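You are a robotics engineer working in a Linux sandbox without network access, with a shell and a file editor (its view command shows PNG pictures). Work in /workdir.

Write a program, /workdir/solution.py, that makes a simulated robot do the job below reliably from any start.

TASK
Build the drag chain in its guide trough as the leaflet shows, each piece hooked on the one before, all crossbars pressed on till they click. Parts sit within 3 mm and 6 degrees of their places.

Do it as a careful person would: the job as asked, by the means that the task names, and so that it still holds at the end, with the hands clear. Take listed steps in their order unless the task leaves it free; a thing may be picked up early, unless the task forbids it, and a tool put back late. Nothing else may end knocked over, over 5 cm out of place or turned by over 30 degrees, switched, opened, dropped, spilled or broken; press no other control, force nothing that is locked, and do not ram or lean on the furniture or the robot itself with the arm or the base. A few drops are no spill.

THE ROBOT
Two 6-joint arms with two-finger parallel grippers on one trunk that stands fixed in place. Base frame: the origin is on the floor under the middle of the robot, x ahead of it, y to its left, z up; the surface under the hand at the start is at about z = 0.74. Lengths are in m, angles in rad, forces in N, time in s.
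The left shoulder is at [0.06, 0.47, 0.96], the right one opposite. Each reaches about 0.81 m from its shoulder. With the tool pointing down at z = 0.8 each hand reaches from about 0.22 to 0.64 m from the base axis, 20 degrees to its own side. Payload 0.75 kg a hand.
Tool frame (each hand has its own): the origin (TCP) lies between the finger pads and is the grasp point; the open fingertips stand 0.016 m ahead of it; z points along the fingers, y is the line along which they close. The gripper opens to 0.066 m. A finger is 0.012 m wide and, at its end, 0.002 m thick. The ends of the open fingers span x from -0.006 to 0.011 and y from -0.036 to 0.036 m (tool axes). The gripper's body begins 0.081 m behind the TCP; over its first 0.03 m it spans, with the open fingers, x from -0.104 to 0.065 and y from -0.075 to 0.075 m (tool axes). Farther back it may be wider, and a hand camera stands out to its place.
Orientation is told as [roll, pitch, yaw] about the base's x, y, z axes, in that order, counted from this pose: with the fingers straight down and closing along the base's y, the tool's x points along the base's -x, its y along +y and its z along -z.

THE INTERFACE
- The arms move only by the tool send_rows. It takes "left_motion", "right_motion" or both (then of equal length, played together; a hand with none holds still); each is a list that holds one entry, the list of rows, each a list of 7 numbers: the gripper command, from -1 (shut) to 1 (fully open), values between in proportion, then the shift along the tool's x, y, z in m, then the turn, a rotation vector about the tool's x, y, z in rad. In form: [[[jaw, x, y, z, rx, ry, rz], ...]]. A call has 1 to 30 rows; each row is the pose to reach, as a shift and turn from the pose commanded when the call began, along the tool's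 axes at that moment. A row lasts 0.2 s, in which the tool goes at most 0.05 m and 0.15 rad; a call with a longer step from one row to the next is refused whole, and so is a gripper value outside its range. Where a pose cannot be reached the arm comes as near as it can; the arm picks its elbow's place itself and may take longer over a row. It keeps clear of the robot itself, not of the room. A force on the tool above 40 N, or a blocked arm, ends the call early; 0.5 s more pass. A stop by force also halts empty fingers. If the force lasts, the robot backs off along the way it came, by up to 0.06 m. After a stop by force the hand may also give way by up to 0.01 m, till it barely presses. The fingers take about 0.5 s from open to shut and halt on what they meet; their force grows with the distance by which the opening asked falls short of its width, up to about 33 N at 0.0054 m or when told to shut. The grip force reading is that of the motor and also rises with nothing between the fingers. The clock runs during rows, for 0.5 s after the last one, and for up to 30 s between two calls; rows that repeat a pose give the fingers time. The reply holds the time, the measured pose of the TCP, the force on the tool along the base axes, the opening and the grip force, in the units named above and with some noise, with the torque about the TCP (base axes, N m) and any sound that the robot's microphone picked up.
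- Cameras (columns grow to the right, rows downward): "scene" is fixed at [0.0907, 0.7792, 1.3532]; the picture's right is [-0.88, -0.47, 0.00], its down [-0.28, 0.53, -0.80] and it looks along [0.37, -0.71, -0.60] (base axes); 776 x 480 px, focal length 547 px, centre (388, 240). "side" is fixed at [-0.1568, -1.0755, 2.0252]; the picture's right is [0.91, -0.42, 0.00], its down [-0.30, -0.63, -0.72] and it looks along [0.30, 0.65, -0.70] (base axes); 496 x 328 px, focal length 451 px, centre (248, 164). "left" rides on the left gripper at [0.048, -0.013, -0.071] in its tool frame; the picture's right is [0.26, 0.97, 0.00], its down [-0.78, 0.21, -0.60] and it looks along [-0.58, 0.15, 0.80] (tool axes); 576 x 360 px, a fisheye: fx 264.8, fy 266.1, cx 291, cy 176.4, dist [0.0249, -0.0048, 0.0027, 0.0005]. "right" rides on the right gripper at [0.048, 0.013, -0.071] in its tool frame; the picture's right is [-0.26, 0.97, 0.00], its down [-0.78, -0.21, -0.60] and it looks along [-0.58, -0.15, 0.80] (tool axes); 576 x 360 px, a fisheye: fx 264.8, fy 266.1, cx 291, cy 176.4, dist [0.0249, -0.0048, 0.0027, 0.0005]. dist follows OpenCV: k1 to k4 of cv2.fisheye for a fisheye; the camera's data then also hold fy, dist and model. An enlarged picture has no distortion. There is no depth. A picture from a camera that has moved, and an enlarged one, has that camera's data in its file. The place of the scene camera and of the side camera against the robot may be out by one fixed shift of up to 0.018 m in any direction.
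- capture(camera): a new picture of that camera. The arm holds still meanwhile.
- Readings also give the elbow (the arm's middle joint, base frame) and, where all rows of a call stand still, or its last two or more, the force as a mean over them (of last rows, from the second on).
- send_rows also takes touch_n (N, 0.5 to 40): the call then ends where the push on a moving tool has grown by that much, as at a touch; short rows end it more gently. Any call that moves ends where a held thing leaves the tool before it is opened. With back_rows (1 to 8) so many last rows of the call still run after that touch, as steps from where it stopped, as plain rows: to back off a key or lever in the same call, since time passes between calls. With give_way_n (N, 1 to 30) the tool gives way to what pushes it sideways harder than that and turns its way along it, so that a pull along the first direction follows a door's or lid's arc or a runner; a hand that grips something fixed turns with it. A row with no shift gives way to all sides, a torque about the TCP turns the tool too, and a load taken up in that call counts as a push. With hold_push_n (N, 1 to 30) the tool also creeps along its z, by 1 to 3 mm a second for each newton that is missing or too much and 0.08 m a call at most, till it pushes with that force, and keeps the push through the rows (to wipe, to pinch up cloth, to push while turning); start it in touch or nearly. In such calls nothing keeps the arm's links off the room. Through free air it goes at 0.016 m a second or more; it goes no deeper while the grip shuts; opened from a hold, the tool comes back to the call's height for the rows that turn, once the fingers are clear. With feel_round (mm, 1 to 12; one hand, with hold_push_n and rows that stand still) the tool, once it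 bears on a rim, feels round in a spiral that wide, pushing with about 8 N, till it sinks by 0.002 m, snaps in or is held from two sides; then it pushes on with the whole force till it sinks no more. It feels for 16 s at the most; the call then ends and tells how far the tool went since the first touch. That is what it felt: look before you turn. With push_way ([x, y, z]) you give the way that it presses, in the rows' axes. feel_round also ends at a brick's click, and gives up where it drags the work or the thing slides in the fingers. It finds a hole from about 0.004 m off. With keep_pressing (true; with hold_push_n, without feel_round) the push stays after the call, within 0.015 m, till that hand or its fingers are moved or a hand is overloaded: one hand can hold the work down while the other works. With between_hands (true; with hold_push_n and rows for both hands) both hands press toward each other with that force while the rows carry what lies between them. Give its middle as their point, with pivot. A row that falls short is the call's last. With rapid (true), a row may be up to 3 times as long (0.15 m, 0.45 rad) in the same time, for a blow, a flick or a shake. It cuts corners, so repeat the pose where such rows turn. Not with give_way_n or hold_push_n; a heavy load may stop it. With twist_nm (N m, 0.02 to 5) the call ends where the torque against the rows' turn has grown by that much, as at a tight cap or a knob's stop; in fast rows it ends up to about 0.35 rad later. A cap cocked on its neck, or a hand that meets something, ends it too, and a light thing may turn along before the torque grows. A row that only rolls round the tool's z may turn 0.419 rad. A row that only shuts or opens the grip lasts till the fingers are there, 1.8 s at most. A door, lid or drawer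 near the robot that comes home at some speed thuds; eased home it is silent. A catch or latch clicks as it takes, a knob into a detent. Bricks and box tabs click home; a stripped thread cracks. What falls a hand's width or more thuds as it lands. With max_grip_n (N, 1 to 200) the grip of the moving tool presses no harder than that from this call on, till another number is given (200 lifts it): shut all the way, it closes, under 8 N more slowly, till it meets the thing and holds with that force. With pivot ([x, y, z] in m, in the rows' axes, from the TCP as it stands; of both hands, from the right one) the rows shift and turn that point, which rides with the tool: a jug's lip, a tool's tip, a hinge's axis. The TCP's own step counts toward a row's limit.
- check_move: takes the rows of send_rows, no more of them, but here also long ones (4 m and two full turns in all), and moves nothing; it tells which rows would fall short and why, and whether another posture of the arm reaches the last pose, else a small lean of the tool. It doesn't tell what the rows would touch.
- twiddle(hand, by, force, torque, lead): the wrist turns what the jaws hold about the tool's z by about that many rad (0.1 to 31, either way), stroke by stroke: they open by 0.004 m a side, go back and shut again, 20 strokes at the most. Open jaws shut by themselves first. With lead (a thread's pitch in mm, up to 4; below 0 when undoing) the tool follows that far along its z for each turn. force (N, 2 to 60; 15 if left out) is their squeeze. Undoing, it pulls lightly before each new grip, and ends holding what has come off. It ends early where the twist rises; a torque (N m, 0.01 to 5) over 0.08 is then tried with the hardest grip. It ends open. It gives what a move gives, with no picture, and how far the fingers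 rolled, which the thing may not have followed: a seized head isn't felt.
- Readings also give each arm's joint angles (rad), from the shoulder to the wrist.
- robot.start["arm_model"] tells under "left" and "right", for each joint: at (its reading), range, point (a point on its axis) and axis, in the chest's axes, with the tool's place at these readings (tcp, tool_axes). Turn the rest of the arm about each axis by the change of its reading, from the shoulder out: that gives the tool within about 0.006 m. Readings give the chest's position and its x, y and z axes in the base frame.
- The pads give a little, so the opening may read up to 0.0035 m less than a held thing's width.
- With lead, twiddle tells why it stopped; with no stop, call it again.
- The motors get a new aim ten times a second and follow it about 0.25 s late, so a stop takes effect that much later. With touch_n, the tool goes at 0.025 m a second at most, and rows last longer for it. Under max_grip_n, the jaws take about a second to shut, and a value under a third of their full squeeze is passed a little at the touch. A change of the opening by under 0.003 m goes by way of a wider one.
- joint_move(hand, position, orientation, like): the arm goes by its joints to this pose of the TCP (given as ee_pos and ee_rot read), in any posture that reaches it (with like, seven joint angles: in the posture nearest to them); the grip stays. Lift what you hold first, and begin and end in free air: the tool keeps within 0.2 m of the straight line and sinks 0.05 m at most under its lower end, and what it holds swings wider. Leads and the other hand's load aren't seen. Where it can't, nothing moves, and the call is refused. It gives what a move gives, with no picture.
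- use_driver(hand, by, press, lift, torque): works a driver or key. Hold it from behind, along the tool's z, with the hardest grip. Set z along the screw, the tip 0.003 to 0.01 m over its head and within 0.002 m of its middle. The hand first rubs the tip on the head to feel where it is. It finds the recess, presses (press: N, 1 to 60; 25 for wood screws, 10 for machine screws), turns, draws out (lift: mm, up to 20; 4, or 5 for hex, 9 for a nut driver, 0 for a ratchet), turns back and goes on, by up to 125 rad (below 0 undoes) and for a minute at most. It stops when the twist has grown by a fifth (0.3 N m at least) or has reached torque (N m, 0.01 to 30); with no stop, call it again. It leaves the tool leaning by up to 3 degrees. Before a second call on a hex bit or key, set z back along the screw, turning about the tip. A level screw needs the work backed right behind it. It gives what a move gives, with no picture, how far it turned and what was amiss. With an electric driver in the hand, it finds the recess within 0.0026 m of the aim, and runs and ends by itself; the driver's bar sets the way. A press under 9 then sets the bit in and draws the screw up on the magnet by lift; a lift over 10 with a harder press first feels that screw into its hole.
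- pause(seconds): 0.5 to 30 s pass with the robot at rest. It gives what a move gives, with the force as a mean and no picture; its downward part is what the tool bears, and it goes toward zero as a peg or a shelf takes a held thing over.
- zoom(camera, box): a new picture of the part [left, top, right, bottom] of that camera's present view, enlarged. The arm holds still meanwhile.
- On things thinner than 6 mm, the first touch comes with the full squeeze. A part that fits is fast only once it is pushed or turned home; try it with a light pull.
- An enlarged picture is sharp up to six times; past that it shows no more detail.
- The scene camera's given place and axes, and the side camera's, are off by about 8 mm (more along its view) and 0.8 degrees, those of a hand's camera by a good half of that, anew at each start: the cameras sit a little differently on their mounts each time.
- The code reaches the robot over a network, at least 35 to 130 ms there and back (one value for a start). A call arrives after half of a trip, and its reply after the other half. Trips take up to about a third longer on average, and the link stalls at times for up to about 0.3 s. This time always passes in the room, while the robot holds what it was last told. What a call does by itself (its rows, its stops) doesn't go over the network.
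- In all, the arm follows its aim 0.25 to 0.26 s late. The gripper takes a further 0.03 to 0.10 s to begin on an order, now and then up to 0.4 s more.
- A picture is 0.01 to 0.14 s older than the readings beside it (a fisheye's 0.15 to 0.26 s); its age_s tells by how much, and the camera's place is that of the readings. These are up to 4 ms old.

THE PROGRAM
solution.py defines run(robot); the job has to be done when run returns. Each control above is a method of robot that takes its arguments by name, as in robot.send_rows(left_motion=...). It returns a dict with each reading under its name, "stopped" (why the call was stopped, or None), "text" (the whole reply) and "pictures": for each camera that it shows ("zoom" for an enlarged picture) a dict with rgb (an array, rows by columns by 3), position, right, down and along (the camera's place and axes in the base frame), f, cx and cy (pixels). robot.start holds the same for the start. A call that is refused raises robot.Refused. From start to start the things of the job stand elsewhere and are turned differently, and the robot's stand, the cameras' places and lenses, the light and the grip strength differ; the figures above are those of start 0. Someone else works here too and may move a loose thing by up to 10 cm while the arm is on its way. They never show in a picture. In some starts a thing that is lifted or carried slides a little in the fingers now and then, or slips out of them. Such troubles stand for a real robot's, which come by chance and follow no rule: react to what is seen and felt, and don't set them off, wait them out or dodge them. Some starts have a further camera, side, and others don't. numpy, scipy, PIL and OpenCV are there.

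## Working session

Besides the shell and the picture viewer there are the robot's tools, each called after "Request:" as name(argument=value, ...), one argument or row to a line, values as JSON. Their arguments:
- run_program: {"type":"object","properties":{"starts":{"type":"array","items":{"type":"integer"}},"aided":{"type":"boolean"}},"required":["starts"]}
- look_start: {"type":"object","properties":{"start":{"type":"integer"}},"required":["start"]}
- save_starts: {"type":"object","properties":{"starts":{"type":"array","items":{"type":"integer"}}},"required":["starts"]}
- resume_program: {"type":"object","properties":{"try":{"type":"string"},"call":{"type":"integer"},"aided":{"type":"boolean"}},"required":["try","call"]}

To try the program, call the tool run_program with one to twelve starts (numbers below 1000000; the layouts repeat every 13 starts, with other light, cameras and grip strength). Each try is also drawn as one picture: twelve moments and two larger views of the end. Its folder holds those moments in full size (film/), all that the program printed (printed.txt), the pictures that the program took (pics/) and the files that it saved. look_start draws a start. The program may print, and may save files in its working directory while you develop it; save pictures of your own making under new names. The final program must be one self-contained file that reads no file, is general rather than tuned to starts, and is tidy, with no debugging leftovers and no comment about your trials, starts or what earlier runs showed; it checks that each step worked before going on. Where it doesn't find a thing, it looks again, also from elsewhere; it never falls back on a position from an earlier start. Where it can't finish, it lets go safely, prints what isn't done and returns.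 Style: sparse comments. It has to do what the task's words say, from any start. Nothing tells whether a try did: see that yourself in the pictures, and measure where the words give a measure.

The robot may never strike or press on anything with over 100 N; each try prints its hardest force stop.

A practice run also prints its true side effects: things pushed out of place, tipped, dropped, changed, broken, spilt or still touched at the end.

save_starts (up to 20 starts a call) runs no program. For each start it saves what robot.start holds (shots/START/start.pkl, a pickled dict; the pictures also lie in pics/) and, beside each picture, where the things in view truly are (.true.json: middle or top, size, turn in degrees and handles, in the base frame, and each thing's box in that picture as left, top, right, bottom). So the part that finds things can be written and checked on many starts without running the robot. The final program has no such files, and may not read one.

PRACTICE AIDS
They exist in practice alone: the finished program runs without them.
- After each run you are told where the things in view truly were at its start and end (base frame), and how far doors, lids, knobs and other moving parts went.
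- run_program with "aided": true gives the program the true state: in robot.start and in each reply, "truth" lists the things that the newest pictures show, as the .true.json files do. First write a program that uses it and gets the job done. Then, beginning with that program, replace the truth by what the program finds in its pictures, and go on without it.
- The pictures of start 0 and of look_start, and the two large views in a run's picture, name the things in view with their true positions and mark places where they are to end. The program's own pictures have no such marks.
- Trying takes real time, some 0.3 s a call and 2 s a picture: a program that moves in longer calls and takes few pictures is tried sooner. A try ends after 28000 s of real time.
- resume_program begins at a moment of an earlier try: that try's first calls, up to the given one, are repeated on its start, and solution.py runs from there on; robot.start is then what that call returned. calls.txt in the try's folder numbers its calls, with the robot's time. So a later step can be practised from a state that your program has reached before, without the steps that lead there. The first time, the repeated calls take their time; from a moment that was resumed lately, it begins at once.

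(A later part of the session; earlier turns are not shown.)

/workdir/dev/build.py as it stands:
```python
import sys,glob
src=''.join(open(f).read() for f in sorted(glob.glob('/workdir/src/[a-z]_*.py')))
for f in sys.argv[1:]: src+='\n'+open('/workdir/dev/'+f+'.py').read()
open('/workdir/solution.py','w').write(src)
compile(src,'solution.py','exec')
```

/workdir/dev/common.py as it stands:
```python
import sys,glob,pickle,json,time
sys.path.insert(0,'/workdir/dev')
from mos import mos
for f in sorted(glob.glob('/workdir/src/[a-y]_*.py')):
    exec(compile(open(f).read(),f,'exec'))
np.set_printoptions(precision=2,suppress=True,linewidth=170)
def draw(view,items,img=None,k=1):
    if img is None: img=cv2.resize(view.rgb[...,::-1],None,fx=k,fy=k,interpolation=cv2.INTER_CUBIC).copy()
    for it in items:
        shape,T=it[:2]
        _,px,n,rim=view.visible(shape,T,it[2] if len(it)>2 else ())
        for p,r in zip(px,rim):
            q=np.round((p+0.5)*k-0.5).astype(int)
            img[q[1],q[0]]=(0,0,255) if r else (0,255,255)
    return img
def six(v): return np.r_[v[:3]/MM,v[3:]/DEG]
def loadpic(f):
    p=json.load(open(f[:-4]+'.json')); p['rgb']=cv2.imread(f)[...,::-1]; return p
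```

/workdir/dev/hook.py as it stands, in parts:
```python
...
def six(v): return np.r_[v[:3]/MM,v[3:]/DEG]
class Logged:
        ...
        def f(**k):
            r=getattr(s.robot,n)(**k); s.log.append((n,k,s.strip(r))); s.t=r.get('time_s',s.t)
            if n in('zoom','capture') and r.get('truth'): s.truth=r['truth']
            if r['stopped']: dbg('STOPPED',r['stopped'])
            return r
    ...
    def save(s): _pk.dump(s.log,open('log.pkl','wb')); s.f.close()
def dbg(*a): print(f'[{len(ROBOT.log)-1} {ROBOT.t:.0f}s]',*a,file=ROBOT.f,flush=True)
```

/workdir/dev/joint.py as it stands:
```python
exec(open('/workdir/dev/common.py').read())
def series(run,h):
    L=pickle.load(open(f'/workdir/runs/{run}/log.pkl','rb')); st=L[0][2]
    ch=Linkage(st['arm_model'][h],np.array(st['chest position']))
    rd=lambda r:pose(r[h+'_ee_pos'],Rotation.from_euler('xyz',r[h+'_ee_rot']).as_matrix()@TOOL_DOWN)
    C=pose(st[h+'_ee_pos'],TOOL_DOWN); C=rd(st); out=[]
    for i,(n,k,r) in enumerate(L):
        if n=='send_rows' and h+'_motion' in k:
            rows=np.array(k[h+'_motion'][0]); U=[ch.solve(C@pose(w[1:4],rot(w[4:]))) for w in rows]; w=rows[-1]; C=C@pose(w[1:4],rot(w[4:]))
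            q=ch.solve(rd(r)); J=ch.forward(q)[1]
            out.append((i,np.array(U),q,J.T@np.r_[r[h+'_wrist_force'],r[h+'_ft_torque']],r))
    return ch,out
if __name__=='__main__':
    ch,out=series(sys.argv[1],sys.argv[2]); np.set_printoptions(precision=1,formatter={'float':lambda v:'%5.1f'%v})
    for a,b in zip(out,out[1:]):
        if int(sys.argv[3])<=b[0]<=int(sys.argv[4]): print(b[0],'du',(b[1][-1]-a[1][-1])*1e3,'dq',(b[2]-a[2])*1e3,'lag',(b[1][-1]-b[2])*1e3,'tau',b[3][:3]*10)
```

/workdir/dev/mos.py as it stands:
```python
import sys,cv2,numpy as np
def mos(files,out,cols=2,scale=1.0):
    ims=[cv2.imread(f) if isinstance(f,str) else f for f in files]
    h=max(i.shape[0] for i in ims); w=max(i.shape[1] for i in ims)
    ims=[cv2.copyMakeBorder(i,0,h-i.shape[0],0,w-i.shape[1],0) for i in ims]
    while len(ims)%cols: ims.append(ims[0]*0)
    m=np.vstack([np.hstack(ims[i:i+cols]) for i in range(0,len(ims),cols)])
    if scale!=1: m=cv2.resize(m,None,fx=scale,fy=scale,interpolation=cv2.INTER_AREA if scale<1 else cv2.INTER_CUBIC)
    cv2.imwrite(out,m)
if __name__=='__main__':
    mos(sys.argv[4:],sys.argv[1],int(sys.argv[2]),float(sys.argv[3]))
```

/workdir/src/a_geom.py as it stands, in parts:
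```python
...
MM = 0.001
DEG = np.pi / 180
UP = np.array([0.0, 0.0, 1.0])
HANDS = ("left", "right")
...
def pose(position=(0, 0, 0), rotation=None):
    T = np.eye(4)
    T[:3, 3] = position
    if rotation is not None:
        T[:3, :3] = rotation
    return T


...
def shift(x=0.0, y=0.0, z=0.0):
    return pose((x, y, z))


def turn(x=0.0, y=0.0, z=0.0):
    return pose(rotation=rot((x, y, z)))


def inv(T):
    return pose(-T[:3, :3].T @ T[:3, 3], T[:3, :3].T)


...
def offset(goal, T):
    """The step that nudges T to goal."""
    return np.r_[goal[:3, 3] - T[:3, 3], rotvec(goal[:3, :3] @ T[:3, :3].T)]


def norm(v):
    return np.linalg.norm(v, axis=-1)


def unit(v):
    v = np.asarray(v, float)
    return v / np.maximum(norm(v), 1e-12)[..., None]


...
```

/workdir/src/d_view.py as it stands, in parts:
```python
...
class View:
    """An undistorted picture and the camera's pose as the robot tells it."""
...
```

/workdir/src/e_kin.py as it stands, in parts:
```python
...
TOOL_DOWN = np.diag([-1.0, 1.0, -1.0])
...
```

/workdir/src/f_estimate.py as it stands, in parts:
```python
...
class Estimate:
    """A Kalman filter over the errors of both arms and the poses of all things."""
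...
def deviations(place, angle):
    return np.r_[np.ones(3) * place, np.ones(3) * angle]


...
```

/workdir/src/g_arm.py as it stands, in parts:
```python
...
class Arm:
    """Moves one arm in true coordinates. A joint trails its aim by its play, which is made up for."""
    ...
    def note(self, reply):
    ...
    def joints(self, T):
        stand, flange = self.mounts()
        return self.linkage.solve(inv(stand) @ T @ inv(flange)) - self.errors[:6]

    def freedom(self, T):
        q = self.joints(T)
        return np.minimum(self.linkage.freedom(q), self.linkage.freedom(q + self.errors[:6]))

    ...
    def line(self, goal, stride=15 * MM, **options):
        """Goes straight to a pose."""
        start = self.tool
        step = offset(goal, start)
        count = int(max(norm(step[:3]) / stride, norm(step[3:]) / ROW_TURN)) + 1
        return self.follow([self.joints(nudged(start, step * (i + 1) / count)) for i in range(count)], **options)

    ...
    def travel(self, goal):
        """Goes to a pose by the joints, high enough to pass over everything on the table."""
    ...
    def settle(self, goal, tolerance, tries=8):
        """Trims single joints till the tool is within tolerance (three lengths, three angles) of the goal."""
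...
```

```bash
cd /workdir; cat > dev/x_noise.py <<'E'
def run(robot):
    r=Logged(robot); E=Estimate(); arms=[Arm(r,h,E) for h in HANDS]
    park=lambda a:pose((0.34,0.45*a.side,0.98),TOOL_DOWN)
    try:
        arms[1].travel(park(arms[1])); a=arms[0]
        g0=pose((0.48,0.08,0.87),TOOL_DOWN); a.travel(g0); T0=a.read
        def rows(ds,**k):
            rep=r.send_rows(left_motion=[[[1.0,*map(float,d)] for d in ds]],**k)
            a.note(rep); e=offset(a.read,T0)*1e3; u=unit((T0[:3,3]-a.linkage.shoulder)*(1,1,0)); v=np.cross(UP,u)
            return [e[:3]@u,e[:3]@v,e[2],e[5],a.force@u]
        def test(tag,f,n=12,**k):
            X=np.array([rows(f((-1)**i),**k) for i in range(n)]); dbg(tag,'sd',(X[2:]-X[:-2]).std(0)/1.41,'rad',np.round(X[:,0],1),'yaw',np.round(X[:,3]))
        Z=np.array([0,0,1e-3,0,0,0]); W=np.array([0,0,0,0,0,1e-3])
        for s in (0.03,0.08,0.15,0.4,1.0): test(f'z{s}',lambda g:[Z*g*s]*2)
        test('outback3',lambda g:[Z*3,Z*0,Z*0])
        test('outback3 long',lambda g:[Z*3]+[Z*0]*8)
        test('rollback',lambda g:[W*30,W*30,Z*0,Z*0])
        test('ramp.05',lambda g:[Z*g*.05*(i+1) for i in range(20)])
        test('touch',lambda g:[Z*3,Z*0,Z*0],touch_n=20)
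        test('give',lambda g:[Z*3,Z*0,Z*0],give_way_n=25)
        test('rapid',lambda g:[Z*3,Z*0,Z*0],rapid=True)
    finally: r.save()
E
python3 dev/build.py hook x_noise
```

```text
(no output)
```

Request:
run_program(
  starts=[23],
  aided=true,
)

```text
start 23: the program ran to its end; ended at 230 s after 146 calls; force stops 0; side effects: none; picture: runs/010_start23/film.png
truly, at the start (base frame, m): blue anchor bracket middle [0.591, 0.21, 0.767], turned -173.0 degrees; orange end bracket middle [0.633, 0.0, 0.765], turned 85.0 degrees; loose chain link middle [0.582, 0.313, 0.767], turned -11.0 degrees; loose chain link middle [0.386, 0.234, 0.767], turned 8.0 degrees; loose chain link middle [0.543, 0.436, 0.765], turned -60.0 degrees; loose chain link middle [0.381, -0.233, 0.767], turned 64.0 degrees; loose chain link middle [0.583, -0.163, 0.767], turned -81.0 degrees; loose chain link middle [0.48, -0.366, 0.764], turned 90.0 degrees; white crossbar middle [0.627, 0.136, 0.755], turned -68.0 degrees; white crossbar middle [0.318, 0.341, 0.76], turned -162.0 degrees; white crossbar middle [0.396, -0.091, 0.76], turned 129.0 degrees; white crossbar middle [0.381, -0.026, 0.76], turned -87.0 degrees; white crossbar middle [0.315, -0.374, 0.747], turned 74.0 degrees; white crossbar middle [0.315, -0.231, 0.757], turned -163.0 degrees; guide trough middle [0.482, 0.035, 0.76], turned -90.0 degrees; chain kit board middle [0.47, 0.035, 0.745], turned -90.0 degrees
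truly, at the end (base frame, m): blue anchor bracket middle [0.591, 0.21, 0.767], turned -173.0 degrees; orange end bracket middle [0.633, 0.0, 0.765], turned 85.0 degrees; loose chain link middle [0.582, 0.313, 0.767], turned -11.0 degrees; loose chain link middle [0.386, 0.234, 0.767], turned 8.0 degrees; loose chain link middle [0.543, 0.436, 0.765], turned -60.0 degrees; loose chain link middle [0.381, -0.233, 0.767], turned 64.0 degrees; loose chain link middle [0.583, -0.163, 0.767], turned -81.0 degrees; loose chain link middle [0.48, -0.366, 0.764], turned 90.0 degrees; white crossbar middle [0.627, 0.136, 0.755], turned -68.0 degrees; white crossbar middle [0.318, 0.341, 0.76], turned -162.0 degrees; white crossbar middle [0.396, -0.091, 0.76], turned 129.0 degrees; white crossbar middle [0.381, -0.026, 0.76], turned -87.0 degrees; white crossbar middle [0.315, -0.374, 0.747], turned 74.0 degrees; white crossbar middle [0.315, -0.231, 0.757], turned -163.0 degrees; guide trough middle [0.482, 0.035, 0.76], turned -90.0 degrees; chain kit board middle [0.47, 0.035, 0.745], turned -90.0 degrees
```

```bash
cd /workdir; cat runs/010_start23/notes.txt | head -60
```

```text
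[14 20s] z0.03 sd [0.1  0.02 0.04 0.57 0.37] rad [0.1 0.3 0.4 0.5 0.6 1.  1.  1.1 1.1 1.2 1.2 1.3] yaw [0. 0. 0. 0. 0. 0. 0. 0. 2. 2. 2. 2.]
[26 32s] z0.08 sd [0.09 0.08 0.06 0.   1.34] rad [1.3 1.6 1.6 1.4 1.4 1.5 1.5 1.6 1.6 1.6 1.6 1.7] yaw [2. 2. 2. 2. 2. 2. 2. 2. 2. 2. 2. 2.]
[38 44s] z0.15 sd [0.15 0.12 0.13 0.   1.93] rad [1.6 1.6 1.7 1.4 1.3 1.3 1.2 1.6 1.6 1.6 1.6 1.4] yaw [2. 2. 2. 2. 2. 2. 2. 2. 2. 2. 2. 2.]
[50 57s] z0.4 sd [0.05 0.03 0.07 0.57 1.57] rad [1.6 1.5 1.4 1.6 1.6 1.6 1.6 1.7 1.7 1.7 1.7 1.7] yaw [2. 2. 0. 0. 0. 0. 0. 0. 0. 0. 0. 0.]
[62 69s] z1.0 sd [0.14 0.05 0.21 0.   2.86] rad [1.7 1.7 1.8 1.9 1.8 1.8 1.8 1.8 2.  2.  1.9 1.5] yaw [0. 0. 0. 0. 0. 0. 0. 0. 0. 0. 0. 0.]
[74 84s] outback3 sd [0.34 0.07 0.93 0.38 3.02] rad [1.4 1.  1.  1.3 1.9 1.6 1.6 1.3 1.4 1.8 2.3 2.5] yaw [0. 1. 1. 0. 0. 0. 0. 0. 0. 0. 0. 0.]
[86 113s] outback3 long sd [0.45 0.14 0.9  0.2  2.35] rad [1.5 2.5 2.9 2.8 3.  2.6 2.4 1.7 1.7 1.2 1.1 1.3] yaw [1. 0. 0. 0. 0. 0. 0. 0. 0. 0. 0. 0.]
[98 130s] rollback sd [0.75 0.33 2.29 2.73 2.46] rad [1.3 0.6 0.7 0.1 1.4 0.8 0.8 2.8 2.7 2.5 1.5 1.6] yaw [-12.  -9. -12.  -5.  -5.  -7.  -7.  -6.   0.  -7.  -5.  -3.]
[110 186s] ramp.05 sd [0.25 0.33 0.84 0.64 2.42] rad [1.2 1.3 1.3 1.  1.5 1.9 1.6 1.6 1.4 1.4 1.2 1. ] yaw [-3. -3. -3. -3. -3. -3. -3. -1. -1. -1. -1. -2.]
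[122 200s] touch sd [0.33 0.03 0.16 0.02 1.74] rad [1.3 1.4 1.4 1.8 1.8 0.9 1.4 1.4 1.4 1.7 1.4 1.1] yaw [-1. -1. -1. -1. -1. -1. -1. -1. -1. -1. -1. -1.]
[134 215s] give sd [0.06 0.01 0.12 0.   1.02] rad [1.2 1.3 1.3 1.3 1.3 1.3 1.5 1.3 1.3 1.3 1.3 1.2] yaw [-1. -1. -1. -1. -1. -1. -1. -1. -1. -1. -1. -1.]
[146 230s] rapid sd [0.41 0.04 0.89 0.7  2.32] rad [1.2 1.  1.  1.1 1.2 2.2 1.5 1.  0.8 1.2 1.  1. ] yaw [-1. -1. -1. -1. -1. -3. -1. -1. -2. -1. -1. -1.]
```

```bash
cd /workdir; cat > dev/x_noise.py <<'E'
def run(robot):
    r=Logged(robot); E=Estimate(); arms=[Arm(r,h,E) for h in HANDS]; rng=np.random.default_rng(1)
    park=lambda a:pose((0.34,0.45*a.side,0.98),TOOL_DOWN)
    try:
        arms[1].travel(park(arms[1])); a=arms[0]
        g0=pose((0.48,0.08*a.side,0.87))@turn(z=np.pi/2*a.side)@pose(rotation=TOOL_DOWN); a.travel(g0)
        send=a.send; a.send=lambda aims,**k:send(aims,give_way_n=30,**k)
        for i in range(6):
            g=shift(*rng.uniform(-.004,.004,3))@g0; n=len(r.log)
            ok=a.settle(g,deviations([.3*MM,.3*MM,1.5*MM],.5*DEG),12); e=six(offset(g,a.tool)); n=len(r.log)-n
            g=shift(z=-.012)@g; a.line(g,3*MM); e2=six(offset(g,a.tool))
            g=shift(z=.02)@g; a.line(g,5*MM)
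            dbg(ok,n,e[:3],'down',e2[:3],'up',six(offset(g,a.tool))[:3])
    finally: r.save()
E
python3 dev/build.py hook x_noise
```

```text
(no output)
```

Request:
run_program(
  starts=[23],
  aided=true,
)

```text
start 23: the program ran to its end; ended at 76 s after 57 calls; force stops 0; side effects: none; picture: runs/011_start23/film.png
truly, at the start (base frame, m): blue anchor bracket middle [0.591, 0.21, 0.767], turned -173.0 degrees; orange end bracket middle [0.633, 0.0, 0.765], turned 85.0 degrees; loose chain link middle [0.582, 0.313, 0.767], turned -11.0 degrees; loose chain link middle [0.386, 0.234, 0.767], turned 8.0 degrees; loose chain link middle [0.543, 0.436, 0.765], turned -60.0 degrees; loose chain link middle [0.381, -0.233, 0.767], turned 64.0 degrees; loose chain link middle [0.583, -0.163, 0.767], turned -81.0 degrees; loose chain link middle [0.48, -0.366, 0.764], turned 90.0 degrees; white crossbar middle [0.627, 0.136, 0.755], turned -68.0 degrees; white crossbar middle [0.318, 0.341, 0.76], turned -162.0 degrees; white crossbar middle [0.396, -0.091, 0.76], turned 129.0 degrees; white crossbar middle [0.381, -0.026, 0.76], turned -87.0 degrees; white crossbar middle [0.315, -0.374, 0.747], turned 74.0 degrees; white crossbar middle [0.315, -0.231, 0.757], turned -163.0 degrees; guide trough middle [0.482, 0.035, 0.76], turned -90.0 degrees; chain kit board middle [0.47, 0.035, 0.745], turned -90.0 degrees
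truly, at the end (base frame, m): blue anchor bracket middle [0.591, 0.21, 0.767], turned -173.0 degrees; orange end bracket middle [0.633, 0.0, 0.765], turned 85.0 degrees; loose chain link middle [0.582, 0.313, 0.767], turned -11.0 degrees; loose chain link middle [0.386, 0.234, 0.767], turned 8.0 degrees; loose chain link middle [0.543, 0.436, 0.765], turned -60.0 degrees; loose chain link middle [0.381, -0.233, 0.767], turned 64.0 degrees; loose chain link middle [0.583, -0.163, 0.767], turned -81.0 degrees; loose chain link middle [0.48, -0.366, 0.764], turned 90.0 degrees; white crossbar middle [0.627, 0.136, 0.755], turned -68.0 degrees; white crossbar middle [0.318, 0.341, 0.76], turned -162.0 degrees; white crossbar middle [0.396, -0.091, 0.76], turned 129.0 degrees; white crossbar middle [0.381, -0.026, 0.76], turned -87.0 degrees; white crossbar middle [0.315, -0.374, 0.747], turned 74.0 degrees; white crossbar middle [0.315, -0.231, 0.757], turned -163.0 degrees; guide trough middle [0.482, 0.035, 0.76], turned -90.0 degrees; chain kit board middle [0.47, 0.035, 0.745], turned -90.0 degrees
```

```bash
cd /workdir; cat runs/011_start23/notes.txt | head -20; python3 dev/joint.py 011_start23 left 4 30
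```

```text
[6 14s] True 2 [-0.01 -0.1   0.25] down [-2.11 -0.1  -2.75] up [-0.71 -2.4   4.15]
[9 19s] True 1 [-0.21 -0.11 -1.11] down [-1.11  0.79 -3.11] up [ 1.69 -1.11  7.49]
[15 27s] True 4 [-0.28 -0.03 -0.2 ] down [-0.88  0.17 -3.1 ] up [ 1.62 -0.93  4.2 ]
[29 43s] False 12 [ 0.02 -0.47  0.11] down [0.62 0.73 3.01] up [ 1.72 -0.17  5.71]
[43 60s] False 12 [ 0.44 -0.39 -1.47] down [-1.66  0.11  4.23] up [ 1.44 -0.19  8.23]
[57 76s] False 12 [-1.07  0.07  0.42] down [ 1.03 -0.13  0.12] up [ 1.93 -0.23  5.12]
4 du [ -0.1 -27.9   1.6  -9.2   8.3   2.3] dq [  0.4 -26.8   0.6  -2.9   7.1   6.9] lag [ -2.0 -44.6  38.5   0.7 -22.5  -3.9] tau [  2.3   3.8  -4.9]
5 du [  5.0  40.1  19.2  -3.7 -35.5  -3.5] dq [  4.4   1.7  26.9  -5.5 -40.5  -2.0] lag [ -1.4  -6.3  30.8   2.4 -17.6  -5.5] tau [ -0.3  -6.9  -3.4]
6 du [ -4.2 -37.5 -46.3   7.1  62.5  -1.8] dq [ -0.9  -6.3 -32.0   6.4  53.6  -1.6] lag [ -4.8 -37.5  16.5   3.2  -8.7  -5.7] tau [  2.2   1.6  -0.8]
7 du [ -6.3  67.3 -67.9  -0.0  26.0  -4.0] dq [ -5.9  42.9 -80.7  -0.1  35.0  -6.8] lag [ -5.1 -13.1  29.3   3.3 -17.6  -2.9] tau [ -0.3   8.3  15.5]
8 du [  5.0   9.9  31.2  -7.1 -38.4   4.7] dq [  0.2  12.6   9.0  -0.7 -22.3   0.1] lag [ -0.3 -15.9  51.4  -3.1 -33.7   1.6] tau [  1.3  -9.1  -6.4]
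9 du [  0.7 -41.7 -27.9  -2.9  44.7   4.2] dq [  1.4 -11.6  -8.9  -6.6  32.1   9.8] lag [ -1.1 -46.0  32.4   0.7 -21.1  -3.9] tau [  4.7   5.6   2.4]
10 du [ -0.0  -0.2  -3.2   4.6  -0.1  -5.0] dq [  1.4  -1.8  -9.6  -1.0   5.0  -3.6] lag [ -2.4 -44.3  38.8   6.3 -26.3  -5.3] tau [  1.7   6.9   5.3]
11 du [  0.0 -10.0  30.0  -8.5 -25.0   0.1] dq [ -0.0  -6.0  22.5   1.2 -22.2  -0.0] lag [ -2.4 -48.3  46.3  -3.4 -29.1  -5.1] tau [  0.4  -3.9 -14.6]
12 du [ -0.0  -1.4   2.9  -2.6   0.1   0.1] dq [  0.1   0.5  -0.7  -4.9   2.4  -0.6] lag [ -2.5 -50.2  49.9  -1.1 -31.4  -4.5] tau [ -0.0   0.5 -12.6]
13 du [  0.0   0.0   0.0   6.7   0.0   3.3] dq [  0.0  -0.1  -0.5   2.8   0.5  -1.2] lag [ -2.5 -50.2  50.4   2.8 -31.9  -0.0] tau [  3.3  -6.0 -13.2]
14 du [ -4.2  34.9  29.6   6.5 -37.3  -3.7] dq [ -0.2  -1.6  33.5   1.8 -39.8   0.8] lag [ -6.5 -13.6  46.5   7.5 -29.4  -4.6] tau [  8.0  -7.3  -4.6]
15 du [ -2.4 -37.6 -49.3   3.9  60.7  -1.4] dq [ -3.7  -9.1 -25.1   6.1  45.2  -4.2] lag [ -5.3 -42.2  22.2   5.2 -13.9  -1.7] tau [ -2.1   9.9   3.4]
16 du [ -0.0 -38.5  87.8 -14.0 -55.4   1.8] dq [ -0.5 -34.7  68.5  -7.5 -43.4   1.2] lag [ -4.8 -46.0  41.6  -1.3 -25.9  -1.1] tau [  0.8  -7.2 -18.1]
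17 du [  0.0   0.4  10.2  -0.0  -6.8  -0.0] dq [  0.0  -9.1  28.0  -0.1 -21.8   2.1] lag [ -4.7 -36.5  23.8  -1.2 -11.0  -3.2] tau [ -3.0  -8.6 -18.3]
18 du [ -0.0  -0.0  -0.9   0.0  -0.0  -2.7] dq [ -0.1  -0.0  -2.0  -4.2   3.5  -1.6] lag [ -4.6 -36.5  24.9   3.0 -14.5  -4.3] tau [ -2.9   3.7  -1.2]
19 du [  0.0   0.0   0.0   6.9  -4.8  -0.1] dq [ -0.1  -1.3   1.9   4.2  -2.1  -0.6] lag [ -4.5 -35.2  23.0   5.6 -17.2  -3.7] tau [ -1.7   0.0  -4.5]
20 du [  0.0   0.0  -0.0   0.0  -1.8  -0.0] dq [  0.4   0.5  -4.7  -0.1   1.3   0.3] lag [ -4.9 -35.7  27.7   5.7 -20.4  -4.1] tau [  1.2   6.1   1.9]
21 du [  0.1  23.6  -0.5  -0.1   0.2   0.0] dq [ -0.4   0.9   1.0   2.7  -6.3  -0.7] lag [ -4.4 -13.0  26.2   3.0 -14.0  -3.4] tau [  0.2  -2.1  -2.1]
22 du [  0.0   2.4  -0.0  -6.6   5.6   0.1] dq [  0.1  -1.9   4.0  -2.0   1.6   0.4] lag [ -4.6  -8.6  22.1  -1.7  -9.9  -3.7] tau [ -0.4  -2.2  -3.1]
23 du [  0.0  11.7 -18.6  -0.0  18.1   0.0] dq [ -0.4  11.0 -18.3  -5.0  24.5   0.1] lag [ -4.2  -8.0  21.8   3.4 -16.3  -3.8] tau [  5.7   9.5  13.4]
24 du [  0.0   0.0   0.0   7.4  -6.9  -0.1] dq [ -0.6   3.1  -4.3   9.8  -2.0  -3.7] lag [ -3.5 -11.1  26.2   0.9 -21.2  -0.2] tau [  3.7   8.5  15.3]
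25 du [  0.0   0.0  -0.0  -5.2  -1.3   2.6] dq [ -0.0   0.1   0.4  -5.0  -1.1   1.5] lag [ -3.5 -11.2  25.7   0.7 -21.5   0.9] tau [  0.3   0.1   7.4]
26 du [ -0.0  -0.0   0.0   7.0  -0.8   0.8] dq [  0.1   1.2  -2.7   1.9  -3.6   2.9] lag [ -3.6 -12.4  28.4   5.8 -18.7  -1.2] tau [ -3.2  -2.4  -1.7]
27 du [  0.0   0.0   0.0  -0.0   8.5  -2.8] dq [ -0.1   4.9 -10.0   1.9  16.4  -0.3] lag [ -3.6 -17.3  38.4   3.9 -26.5  -3.8] tau [ -3.4   3.7  11.0]
28 du [ -4.0  11.5  36.0   3.0 -46.7  -3.0] dq [ -3.9   6.9  36.9   4.8 -48.9  -4.5] lag [ -3.7 -12.7  37.5   2.1 -24.4  -2.2] tau [ -1.7   1.0   4.7]
29 du [  3.9 -44.9 -43.9  -7.0  59.1   3.2] dq [  1.5 -11.1 -36.8  -4.7  55.8   2.1] lag [ -1.3 -46.5  30.4  -0.2 -21.1  -1.0] tau [  1.4   7.3   2.7]
30 du [  5.2   0.9  21.0  -0.1 -35.4   3.8] dq [  5.9  -6.6  15.7  -1.7 -35.2   4.1] lag [ -2.1 -39.0  35.7   1.5 -21.3  -1.4] tau [  2.1  -5.6 -14.3]
```

```bash
cd /workdir; cat > dev/x_survey.py <<'E'
BOX=[141,0,441,250]
def look_pose(arm,cam,p,D):
    c=[]
    toward=unit((arm.linkage.shoulder-p)*(1,1,0))
    for lean in (0,10,20,30,40,50):
        for spin in range(0,360,15):
            c.append((lean,pose(p)@turn(*np.cross(UP,toward)*lean*DEG)@turn(z=spin*DEG)@shift(z=D)@turn(x=np.pi-12*DEG)@inv(cam)))
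    T=np.array([t for _,t in c]); q=arm.joints(T)
    cost=np.array([l for l,_ in c])*0.1+norm(q-arm.q)*0.5+np.abs(q[:,3])+100*(arm.freedom(T)<0.4)
    return T[cost.argmin()]
def run(robot):
    r=Logged(robot); E=Estimate(); arms=[Arm(r,h,E) for h in HANDS]; rng=np.random.default_rng(1)
    park=lambda a:pose((0.34,0.45*a.side,0.98),TOOL_DOWN)
    try:
        arms[1].travel(park(arms[1]))
        for a in arms:
            cam=inv(a.read)@View(r.zoom(camera=a.name,box=BOX)['pictures']['zoom']).told
            for x,y,D in ((.45,.12,.42),(.35,.08,.28),(.57,.08,.28),(.57,.26,.28),(.35,.26,.28),(.35,.44,.28),(.57,.44,.28)):
                g=look_pose(a,cam,np.array([x,y*a.side,.75]),D); a.travel(g); dbg(a.name,g[:3,3]/MM,a.q,six(offset(g,a.tool)))
                r.zoom(camera=a.name,box=BOX)
            a.travel(park(a))
    finally: r.save()
E
python3 dev/build.py hook x_survey
```

```text
(no output)
```

Request:
run_program(
  starts=[26,28,30,31,33,35,36,37],
)

```text
start 26: the program ran to its end; ended at 59 s after 35 calls; force stops 0; side effects: none; picture: runs/012_start26/film.png
truly, at the start (base frame, m): blue anchor bracket middle [0.542, 0.108, 0.767], turned -52.0 degrees; orange end bracket middle [0.544, -0.024, 0.767], turned -86.0 degrees; loose chain link middle [0.318, 0.312, 0.767], turned 50.0 degrees; loose chain link middle [0.448, 0.332, 0.767], turned -41.0 degrees; loose chain link middle [0.561, 0.397, 0.767], turned -126.0 degrees; loose chain link middle [0.309, -0.367, 0.764], turned -178.0 degrees; loose chain link middle [0.34, -0.186, 0.767], turned -176.0 degrees; loose chain link middle [0.467, -0.295, 0.767], turned 42.0 degrees; white crossbar middle [0.364, 0.193, 0.76], turned -164.0 degrees; white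 crossbar middle [0.361, 0.451, 0.75], turned -49.0 degrees; white crossbar middle [0.329, -0.088, 0.76], turned -98.0 degrees; white crossbar middle [0.274, 0.2, 0.76], turned -21.0 degrees; white crossbar middle [0.574, -0.189, 0.755], turned -93.0 degrees; white crossbar middle [0.607, -0.255, 0.747], turned -178.0 degrees; guide trough middle [0.432, 0.035, 0.76], turned -90.0 degrees; chain kit board middle [0.42, 0.035, 0.745], turned -90.0 degrees
truly, at the end (base frame, m): blue anchor bracket middle [0.542, 0.108, 0.767], turned -52.0 degrees; orange end bracket middle [0.544, -0.024, 0.767], turned -86.0 degrees; loose chain link middle [0.318, 0.312, 0.767], turned 50.0 degrees; loose chain link middle [0.448, 0.332, 0.767], turned -41.0 degrees; loose chain link middle [0.561, 0.397, 0.767], turned -126.0 degrees; loose chain link middle [0.309, -0.367, 0.764], turned -178.0 degrees; loose chain link middle [0.34, -0.186, 0.767], turned -176.0 degrees; loose chain link middle [0.467, -0.295, 0.767], turned 42.0 degrees; white crossbar middle [0.364, 0.193, 0.76], turned -164.0 degrees; white crossbar middle [0.361, 0.451, 0.75], turned -49.0 degrees; white crossbar middle [0.329, -0.088, 0.76], turned -98.0 degrees; white crossbar middle [0.274, 0.2, 0.76], turned -21.0 degrees; white crossbar middle [0.574, -0.189, 0.755], turned -93.0 degrees; white crossbar middle [0.607, -0.255, 0.747], turned -178.0 degrees; green wiping cloth middle [0.408, 0.618, 0.759], its own corners [[0.382, 0.687, 0.741], [0.32, 0.607, 0.759], [0.358, 0.58, 0.759], [0.47, 0.701, 0.741]], 28% lying open; short black tube middle [0.539, -0.58, 0.802], turned -90.0 degrees

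start 28: the program ran to its end; ended at 59 s after 35 calls; force stops 0; side effects: none; picture: runs/012_start28/film.png
truly, at the start (base frame, m): blue anchor bracket middle [0.632, 0.199, 0.765], turned 84.0 degrees; orange end bracket middle [0.601, -0.042, 0.767], turned -149.0 degrees; loose chain link middle [0.371, 0.479, 0.767], turned 113.0 degrees; loose chain link middle [0.477, 0.45, 0.767], turned -178.0 degrees; loose chain link middle [0.681, 0.377, 0.757], turned 144.0 degrees; loose chain link middle [0.649, -0.205, 0.762], turned -35.0 degrees; loose chain link middle [0.474, -0.2, 0.767], turned -156.0 degrees; loose chain link middle [0.578, -0.327, 0.763], turned 78.0 degrees; white crossbar middle [0.367, -0.11, 0.76], turned 146.0 degrees; white crossbar middle [0.307, 0.073, 0.75], turned 176.0 degrees; white crossbar middle [0.336, 0.302, 0.76], turned 40.0 degrees; white crossbar middle [0.365, 0.173, 0.76], turned -162.0 degrees; white crossbar middle [0.42, -0.076, 0.76], turned 163.0 degrees; white crossbar middle [0.351, -0.172, 0.76], turned 80.0 degrees; guide trough middle [0.482, 0.085, 0.76], turned -90.0 degrees; chain kit board middle [0.47, 0.085, 0.745], turned -90.0 degrees
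truly, at the end (base frame, m): blue anchor bracket middle [0.632, 0.199, 0.765], turned 84.0 degrees; orange end bracket middle [0.601, -0.042, 0.767], turned -149.0 degrees; loose chain link middle [0.371, 0.479, 0.767], turned 113.0 degrees; loose chain link middle [0.477, 0.45, 0.767], turned -178.0 degrees; loose chain link middle [0.681, 0.377, 0.757], turned 144.0 degrees; loose chain link middle [0.649, -0.205, 0.762], turned -35.0 degrees; loose chain link middle [0.474, -0.2, 0.767], turned -156.0 degrees; loose chain link middle [0.578, -0.327, 0.763], turned 78.0 degrees; white crossbar middle [0.367, -0.11, 0.76], turned 146.0 degrees; white crossbar middle [0.307, 0.073, 0.75], turned 176.0 degrees; white crossbar middle [0.336, 0.302, 0.76], turned 40.0 degrees; white crossbar middle [0.365, 0.173, 0.76], turned -162.0 degrees; white crossbar middle [0.42, -0.076, 0.76], turned 163.0 degrees; white crossbar middle [0.351, -0.172, 0.76], turned 80.0 degrees; short black tube middle [0.589, -0.53, 0.802], turned -90.0 degrees; green wiping cloth middle [0.458, 0.668, 0.759], its own corners [[0.433, 0.737, 0.741], [0.37, 0.657, 0.759], [0.408, 0.63, 0.759], [0.521, 0.75, 0.741]], 28% lying open

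start 30: the program ran to its end; ended at 59 s after 35 calls; force stops 0; side effects: none; picture: runs/012_start30/film.png
truly, at the start (base frame, m): blue anchor bracket middle [0.607, 0.21, 0.767], turned -100.0 degrees; orange end bracket middle [0.587, -0.149, 0.767], turned -150.0 degrees; loose chain link middle [0.372, 0.438, 0.764], turned 130.0 degrees; loose chain link middle [0.674, 0.348, 0.757], turned 4.0 degrees; loose chain link middle [0.492, 0.455, 0.762], turned -108.0 degrees; loose chain link middle [0.382, -0.174, 0.767], turned -52.0 degrees; loose chain link middle [0.475, -0.28, 0.767], turned 86.0 degrees; loose chain link middle [0.662, -0.293, 0.76], turned -46.0 degrees; white crossbar middle [0.392, 0.273, 0.76], turned -56.0 degrees; white crossbar middle [0.299, 0.136, 0.75], turned 171.0 degrees; white crossbar middle [0.352, 0.167, 0.76], turned -132.0 degrees; white crossbar middle [0.578, -0.006, 0.76], turned 40.0 degrees; white crossbar middle [0.349, -0.027, 0.76], turned -36.0 degrees; white crossbar middle [0.318, 0.027, 0.755], turned 79.0 degrees; guide trough middle [0.482, 0.035, 0.76], turned -90.0 degrees; chain kit board middle [0.47, 0.035, 0.745], turned -90.0 degrees
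truly, at the end (base frame, m): blue anchor bracket middle [0.607, 0.21, 0.767], turned -100.0 degrees; orange end bracket middle [0.587, -0.149, 0.767], turned -150.0 degrees; loose chain link middle [0.372, 0.438, 0.764], turned 130.0 degrees; loose chain link middle [0.674, 0.348, 0.757], turned 4.0 degrees; loose chain link middle [0.492, 0.455, 0.762], turned -108.0 degrees; loose chain link middle [0.382, -0.174, 0.767], turned -52.0 degrees; loose chain link middle [0.475, -0.28, 0.767], turned 86.0 degrees; loose chain link middle [0.662, -0.293, 0.76], turned -46.0 degrees; white crossbar middle [0.392, 0.273, 0.76], turned -56.0 degrees; white crossbar middle [0.299, 0.136, 0.75], turned 171.0 degrees; white crossbar middle [0.352, 0.167, 0.76], turned -132.0 degrees; white crossbar middle [0.578, -0.006, 0.76], turned 40.0 degrees; white crossbar middle [0.349, -0.027, 0.76], turned -36.0 degrees; white crossbar middle [0.318, 0.027, 0.755], turned 79.0 degrees; green wiping cloth middle [0.458, 0.618, 0.759], its own corners [[0.432, 0.687, 0.741], [0.37, 0.607, 0.759], [0.408, 0.58, 0.759], [0.52, 0.701, 0.741]], 28% lying open; short black tube middle [0.589, -0.58, 0.802], turned -90.0 degrees

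start 31: the program ran to its end; ended at 60 s after 35 calls; force stops 0; side effects: none; picture: runs/012_start31/film.png
truly, at the start (base frame, m): blue anchor bracket middle [0.324, -0.076, 0.767], turned 1.0 degrees; orange end bracket middle [0.6, -0.112, 0.767], turned -77.0 degrees; loose chain link middle [0.336, 0.201, 0.767], turned 6.0 degrees; loose chain link middle [0.335, 0.313, 0.767], turned -14.0 degrees; loose chain link middle [0.627, 0.263, 0.767], turned -140.0 degrees; loose chain link middle [0.341, -0.316, 0.767], turned -169.0 degrees; loose chain link middle [0.348, -0.426, 0.767], turned -145.0 degrees; loose chain link middle [0.55, -0.478, 0.762], turned -54.0 degrees; white crossbar middle [0.302, -0.216, 0.75], turned 17.0 degrees; white crossbar middle [0.516, 0.244, 0.76], turned -168.0 degrees; white crossbar middle [0.402, -0.138, 0.76], turned 4.0 degrees; white crossbar middle [0.296, 0.089, 0.75], turned -174.0 degrees; white crossbar middle [0.602, -0.206, 0.76], turned -118.0 degrees; white crossbar middle [0.447, -0.472, 0.747], turned -89.0 degrees; guide trough middle [0.482, -0.065, 0.76], turned -90.0 degrees; chain kit board middle [0.47, -0.065, 0.745], turned -90.0 degrees
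truly, at the end (base frame, m): blue anchor bracket middle [0.324, -0.076, 0.767], turned 1.0 degrees; orange end bracket middle [0.6, -0.112, 0.767], turned -77.0 degrees; loose chain link middle [0.336, 0.201, 0.767], turned 6.0 degrees; loose chain link middle [0.335, 0.313, 0.767], turned -14.0 degrees; loose chain link middle [0.627, 0.263, 0.767], turned -140.0 degrees; loose chain link middle [0.341, -0.316, 0.767], turned -169.0 degrees; loose chain link middle [0.348, -0.426, 0.767], turned -145.0 degrees; loose chain link middle [0.55, -0.478, 0.762], turned -54.0 degrees; white crossbar middle [0.302, -0.216, 0.75], turned 17.0 degrees; white crossbar middle [0.516, 0.244, 0.76], turned -168.0 degrees; white crossbar middle [0.402, -0.138, 0.76], turned 4.0 degrees; white crossbar middle [0.296, 0.089, 0.75], turned -174.0 degrees; white crossbar middle [0.602, -0.206, 0.76], turned -118.0 degrees; white crossbar middle [0.447, -0.472, 0.747], turned -89.0 degrees; green wiping cloth middle [0.458, 0.518, 0.759], its own corners [[0.433, 0.587, 0.741], [0.37, 0.507, 0.759], [0.408, 0.48, 0.759], [0.521, 0.6, 0.741]], 28% lying open; short black tube middle [0.589, -0.68, 0.802], turned -90.0 degrees

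start 33: the program ran to its end; ended at 57 s after 35 calls; force stops 0; side effects: none; picture: runs/012_start33/film.png
truly, at the start (base frame, m): blue anchor bracket middle [0.591, 0.23, 0.767], turned -113.0 degrees; orange end bracket middle [0.595, -0.016, 0.767], turned -134.0 degrees; loose chain link middle [0.377, 0.431, 0.766], turned 119.0 degrees; loose chain link middle [0.464, 0.393, 0.767], turned -90.0 degrees; loose chain link middle [0.546, 0.43, 0.766], turned 75.0 degrees; loose chain link middle [0.334, -0.255, 0.767], turned 44.0 degrees; loose chain link middle [0.451, -0.363, 0.765], turned -103.0 degrees; loose chain link middle [0.599, -0.369, 0.764], turned -6.0 degrees; white crossbar middle [0.346, -0.034, 0.76], turned -100.0 degrees; white crossbar middle [0.32, 0.103, 0.755], turned -80.0 degrees; white crossbar middle [0.367, 0.233, 0.76], turned -15.0 degrees; white crossbar middle [0.419, -0.153, 0.76], turned -19.0 degrees; white crossbar middle [0.599, -0.161, 0.76], turned -136.0 degrees; white crossbar middle [0.321, 0.215, 0.76], turned -3.0 degrees; guide trough middle [0.482, 0.035, 0.76], turned -90.0 degrees; chain kit board middle [0.47, 0.035, 0.745], turned -90.0 degrees
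truly, at the end (base frame, m): blue anchor bracket middle [0.591, 0.23, 0.767], turned -113.0 degrees; orange end bracket middle [0.595, -0.016, 0.767], turned -134.0 degrees; loose chain link middle [0.377, 0.431, 0.766], turned 119.0 degrees; loose chain link middle [0.464, 0.393, 0.767], turned -90.0 degrees; loose chain link middle [0.546, 0.43, 0.766], turned 75.0 degrees; loose chain link middle [0.334, -0.255, 0.767], turned 44.0 degrees; loose chain link middle [0.451, -0.363, 0.765], turned -103.0 degrees; loose chain link middle [0.599, -0.369, 0.764], turned -6.0 degrees; white crossbar middle [0.346, -0.034, 0.76], turned -100.0 degrees; white crossbar middle [0.32, 0.103, 0.755], turned -80.0 degrees; white crossbar middle [0.367, 0.233, 0.76], turned -15.0 degrees; white crossbar middle [0.419, -0.153, 0.76], turned -19.0 degrees; white crossbar middle [0.599, -0.161, 0.76], turned -136.0 degrees; white crossbar middle [0.321, 0.215, 0.76], turned -3.0 degrees; green wiping cloth middle [0.458, 0.618, 0.759], its own corners [[0.433, 0.687, 0.741], [0.37, 0.607, 0.759], [0.408, 0.58, 0.759], [0.521, 0.7, 0.741]], 28% lying open; short black tube middle [0.589, -0.58, 0.802], turned -90.0 degrees

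start 35: the program ran to its end; ended at 60 s after 35 calls; force stops 0; side effects: none; picture: runs/012_start35/film.png
truly, at the start (base frame, m): blue anchor bracket middle [0.583, 0.098, 0.767], turned 122.0 degrees; orange end bracket middle [0.591, -0.141, 0.767], turned -57.0 degrees; loose chain link middle [0.376, 0.451, 0.763], turned -43.0 degrees; loose chain link middle [0.477, 0.388, 0.767], turned -91.0 degrees; loose chain link middle [0.577, 0.281, 0.767], turned -114.0 degrees; loose chain link middle [0.329, -0.213, 0.767], turned -82.0 degrees; loose chain link middle [0.665, -0.308, 0.757], turned -90.0 degrees; loose chain link middle [0.467, -0.33, 0.767], turned 56.0 degrees; white crossbar middle [0.305, 0.172, 0.755], turned 27.0 degrees; white crossbar middle [0.304, 0.289, 0.75], turned 11.0 degrees; white crossbar middle [0.368, -0.128, 0.76], turned -150.0 degrees; white crossbar middle [0.375, 0.11, 0.76], turned 98.0 degrees; white crossbar middle [0.298, -0.051, 0.747], turned -163.0 degrees; white crossbar middle [0.296, 0.044, 0.75], turned 166.0 degrees; guide trough middle [0.482, 0.035, 0.76], turned -90.0 degrees; chain kit board middle [0.47, 0.035, 0.745], turned -90.0 degrees
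truly, at the end (base frame, m): blue anchor bracket middle [0.583, 0.098, 0.767], turned 122.0 degrees; orange end bracket middle [0.591, -0.141, 0.767], turned -57.0 degrees; loose chain link middle [0.376, 0.451, 0.763], turned -43.0 degrees; loose chain link middle [0.477, 0.388, 0.767], turned -91.0 degrees; loose chain link middle [0.577, 0.281, 0.767], turned -114.0 degrees; loose chain link middle [0.329, -0.213, 0.767], turned -82.0 degrees; loose chain link middle [0.665, -0.308, 0.757], turned -90.0 degrees; loose chain link middle [0.467, -0.33, 0.767], turned 56.0 degrees; white crossbar middle [0.305, 0.172, 0.755], turned 27.0 degrees; white crossbar middle [0.304, 0.289, 0.75], turned 11.0 degrees; white crossbar middle [0.368, -0.128, 0.76], turned -150.0 degrees; white crossbar middle [0.375, 0.11, 0.76], turned 98.0 degrees; white crossbar middle [0.298, -0.051, 0.747], turned -163.0 degrees; white crossbar middle [0.296, 0.044, 0.75], turned 166.0 degrees; green wiping cloth middle [0.458, 0.618, 0.759], its own corners [[0.432, 0.687, 0.741], [0.37, 0.607, 0.759], [0.408, 0.58, 0.759], [0.52, 0.701, 0.741]], 28% lying open; short black tube middle [0.589, -0.58, 0.802], turned -90.0 degrees

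start 36: the program ran to its end; ended at 58 s after 35 calls; force stops 0; side effects: none; picture: runs/012_start36/film.png
truly, at the start (base frame, m): blue anchor bracket middle [0.591, 0.21, 0.767], turned -173.0 degrees; orange end bracket middle [0.633, 0.0, 0.765], turned 85.0 degrees; loose chain link middle [0.582, 0.313, 0.767], turned -11.0 degrees; loose chain link middle [0.386, 0.234, 0.767], turned 8.0 degrees; loose chain link middle [0.543, 0.436, 0.765], turned -60.0 degrees; loose chain link middle [0.381, -0.233, 0.767], turned 64.0 degrees; loose chain link middle [0.583, -0.163, 0.767], turned -81.0 degrees; loose chain link middle [0.48, -0.366, 0.764], turned 90.0 degrees; white crossbar middle [0.627, 0.136, 0.755], turned -68.0 degrees; white crossbar middle [0.318, 0.341, 0.76], turned -162.0 degrees; white crossbar middle [0.396, -0.091, 0.76], turned 129.0 degrees; white crossbar middle [0.381, -0.026, 0.76], turned -87.0 degrees; white crossbar middle [0.315, -0.374, 0.747], turned 74.0 degrees; white crossbar middle [0.315, -0.231, 0.757], turned -163.0 degrees; chain kit board middle [0.47, 0.035, 0.745], turned -90.0 degrees; guide trough middle [0.482, 0.035, 0.76], turned -90.0 degrees
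truly, at the end (base frame, m): blue anchor bracket middle [0.591, 0.21, 0.767], turned -173.0 degrees; orange end bracket middle [0.633, 0.0, 0.765], turned 85.0 degrees; loose chain link middle [0.582, 0.313, 0.767], turned -11.0 degrees; loose chain link middle [0.386, 0.234, 0.767], turned 8.0 degrees; loose chain link middle [0.543, 0.436, 0.765], turned -60.0 degrees; loose chain link middle [0.381, -0.233, 0.767], turned 64.0 degrees; loose chain link middle [0.583, -0.163, 0.767], turned -81.0 degrees; loose chain link middle [0.48, -0.366, 0.764], turned 90.0 degrees; white crossbar middle [0.627, 0.136, 0.755], turned -68.0 degrees; white crossbar middle [0.318, 0.341, 0.76], turned -162.0 degrees; white crossbar middle [0.396, -0.091, 0.76], turned 129.0 degrees; white crossbar middle [0.381, -0.026, 0.76], turned -87.0 degrees; white crossbar middle [0.315, -0.374, 0.747], turned 74.0 degrees; white crossbar middle [0.315, -0.231, 0.757], turned -163.0 degrees; green wiping cloth middle [0.458, 0.618, 0.759], its own corners [[0.433, 0.687, 0.741], [0.37, 0.607, 0.759], [0.408, 0.58, 0.759], [0.521, 0.7, 0.741]], 28% lying open; short black tube middle [0.589, -0.58, 0.802], turned -90.0 degrees

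start 37: the program ran to its end; ended at 57 s after 35 calls; force stops 0; side effects: none; picture: runs/012_start37/film.png
truly, at the start (base frame, m): blue anchor bracket middle [0.566, -0.048, 0.767], turned 90.0 degrees; orange end bracket middle [0.57, -0.167, 0.767], turned 81.0 degrees; loose chain link middle [0.344, 0.264, 0.767], turned 24.0 degrees; loose chain link middle [0.615, 0.165, 0.767], turned 37.0 degrees; loose chain link middle [0.539, 0.296, 0.763], turned 174.0 degrees; loose chain link middle [0.337, -0.419, 0.767], turned 30.0 degrees; loose chain link middle [0.494, -0.396, 0.767], turned 9.0 degrees; loose chain link middle [0.615, -0.44, 0.767], turned 43.0 degrees; white crossbar middle [0.327, -0.032, 0.76], turned -123.0 degrees; white crossbar middle [0.308, 0.054, 0.755], turned 56.0 degrees; white crossbar middle [0.327, -0.285, 0.76], turned -67.0 degrees; white crossbar middle [0.636, -0.318, 0.755], turned 35.0 degrees; white crossbar middle [0.4, -0.274, 0.76], turned 82.0 degrees; white crossbar middle [0.55, -0.323, 0.76], turned 29.0 degrees; guide trough middle [0.482, -0.115, 0.76], turned -90.0 degrees; chain kit board middle [0.47, -0.115, 0.745], turned -90.0 degrees
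truly, at the end (base frame, m): blue anchor bracket middle [0.566, -0.048, 0.767], turned 90.0 degrees; orange end bracket middle [0.57, -0.167, 0.767], turned 81.0 degrees; loose chain link middle [0.344, 0.264, 0.767], turned 24.0 degrees; loose chain link middle [0.615, 0.165, 0.767], turned 37.0 degrees; loose chain link middle [0.539, 0.296, 0.763], turned 174.0 degrees; loose chain link middle [0.337, -0.419, 0.767], turned 30.0 degrees; loose chain link middle [0.494, -0.396, 0.767], turned 9.0 degrees; loose chain link middle [0.615, -0.44, 0.767], turned 43.0 degrees; white crossbar middle [0.327, -0.032, 0.76], turned -123.0 degrees; white crossbar middle [0.308, 0.054, 0.755], turned 56.0 degrees; white crossbar middle [0.327, -0.285, 0.76], turned -67.0 degrees; white crossbar middle [0.636, -0.318, 0.755], turned 35.0 degrees; white crossbar middle [0.4, -0.274, 0.76], turned 82.0 degrees; white crossbar middle [0.55, -0.323, 0.76], turned 29.0 degrees; green wiping cloth middle [0.458, 0.468, 0.759], its own corners [[0.433, 0.537, 0.741], [0.37, 0.457, 0.759], [0.408, 0.43, 0.759], [0.521, 0.55, 0.741]], 28% lying open; short black tube middle [0.589, -0.73, 0.802], turned -90.0 degrees
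```

```bash
cd /workdir; cat runs/012_start26/notes.txt | head -8; rm pics/m0.png; python3 dev/mos.py pics/m0.png 4 0.7 runs/012_*/pics/00[56]_zoom.png
```

```text
[3 8s] left [ 449.88  135.62 1084.48] [-0.57 -0.98  0.83 -0.36  1.5  -1.9 ] [ 0.08  0.02  5.98 -0.25 -0.78  0.12]
[5 11s] left [342.09  93.47 944.48] [-0.91 -1.19  1.58 -0.08  0.75 -2.7 ] [-2.11  2.57 -2.42 -0.05  0.38 -0.09]
[7 14s] left [558.87  90.96 944.48] [-0.63 -0.63  0.71 -0.07  1.09 -2.7 ] [-1.03 -1.84  7.28 -0.4  -0.38  0.02]
[9 16s] left [556.41 267.71 944.48] [-0.36 -0.99  1.3  -0.1   0.84 -2.67] [ 1.01  1.01  3.88  0.4  -0.61 -0.09]
[11 19s] left [338.87 270.96 944.48] [-0.57 -1.61  2.08 -0.15  0.67 -2.57] [ 1.27 -1.24 -4.92  0.6   0.89 -0.04]
[13 22s] left [334.88 443.93 944.48] [-0.01 -1.84  2.28 -0.18  0.71 -2.53] [ 1.98 -0.17 -4.12  0.85  0.74 -0.14]
[15 25s] left [554.88 443.93 944.48] [-0.01 -1.12  1.5  -0.14  0.78 -2.55] [ 4.78  0.73  4.38 -0.07 -0.59  0.04]
[20 36s] right [ 445.65 -135.25 1085.26] [ 0.6  -1.07  0.96  0.28  1.37  2.17] [-0.35  3.35  5.26  0.74 -0.45  0.12]
```

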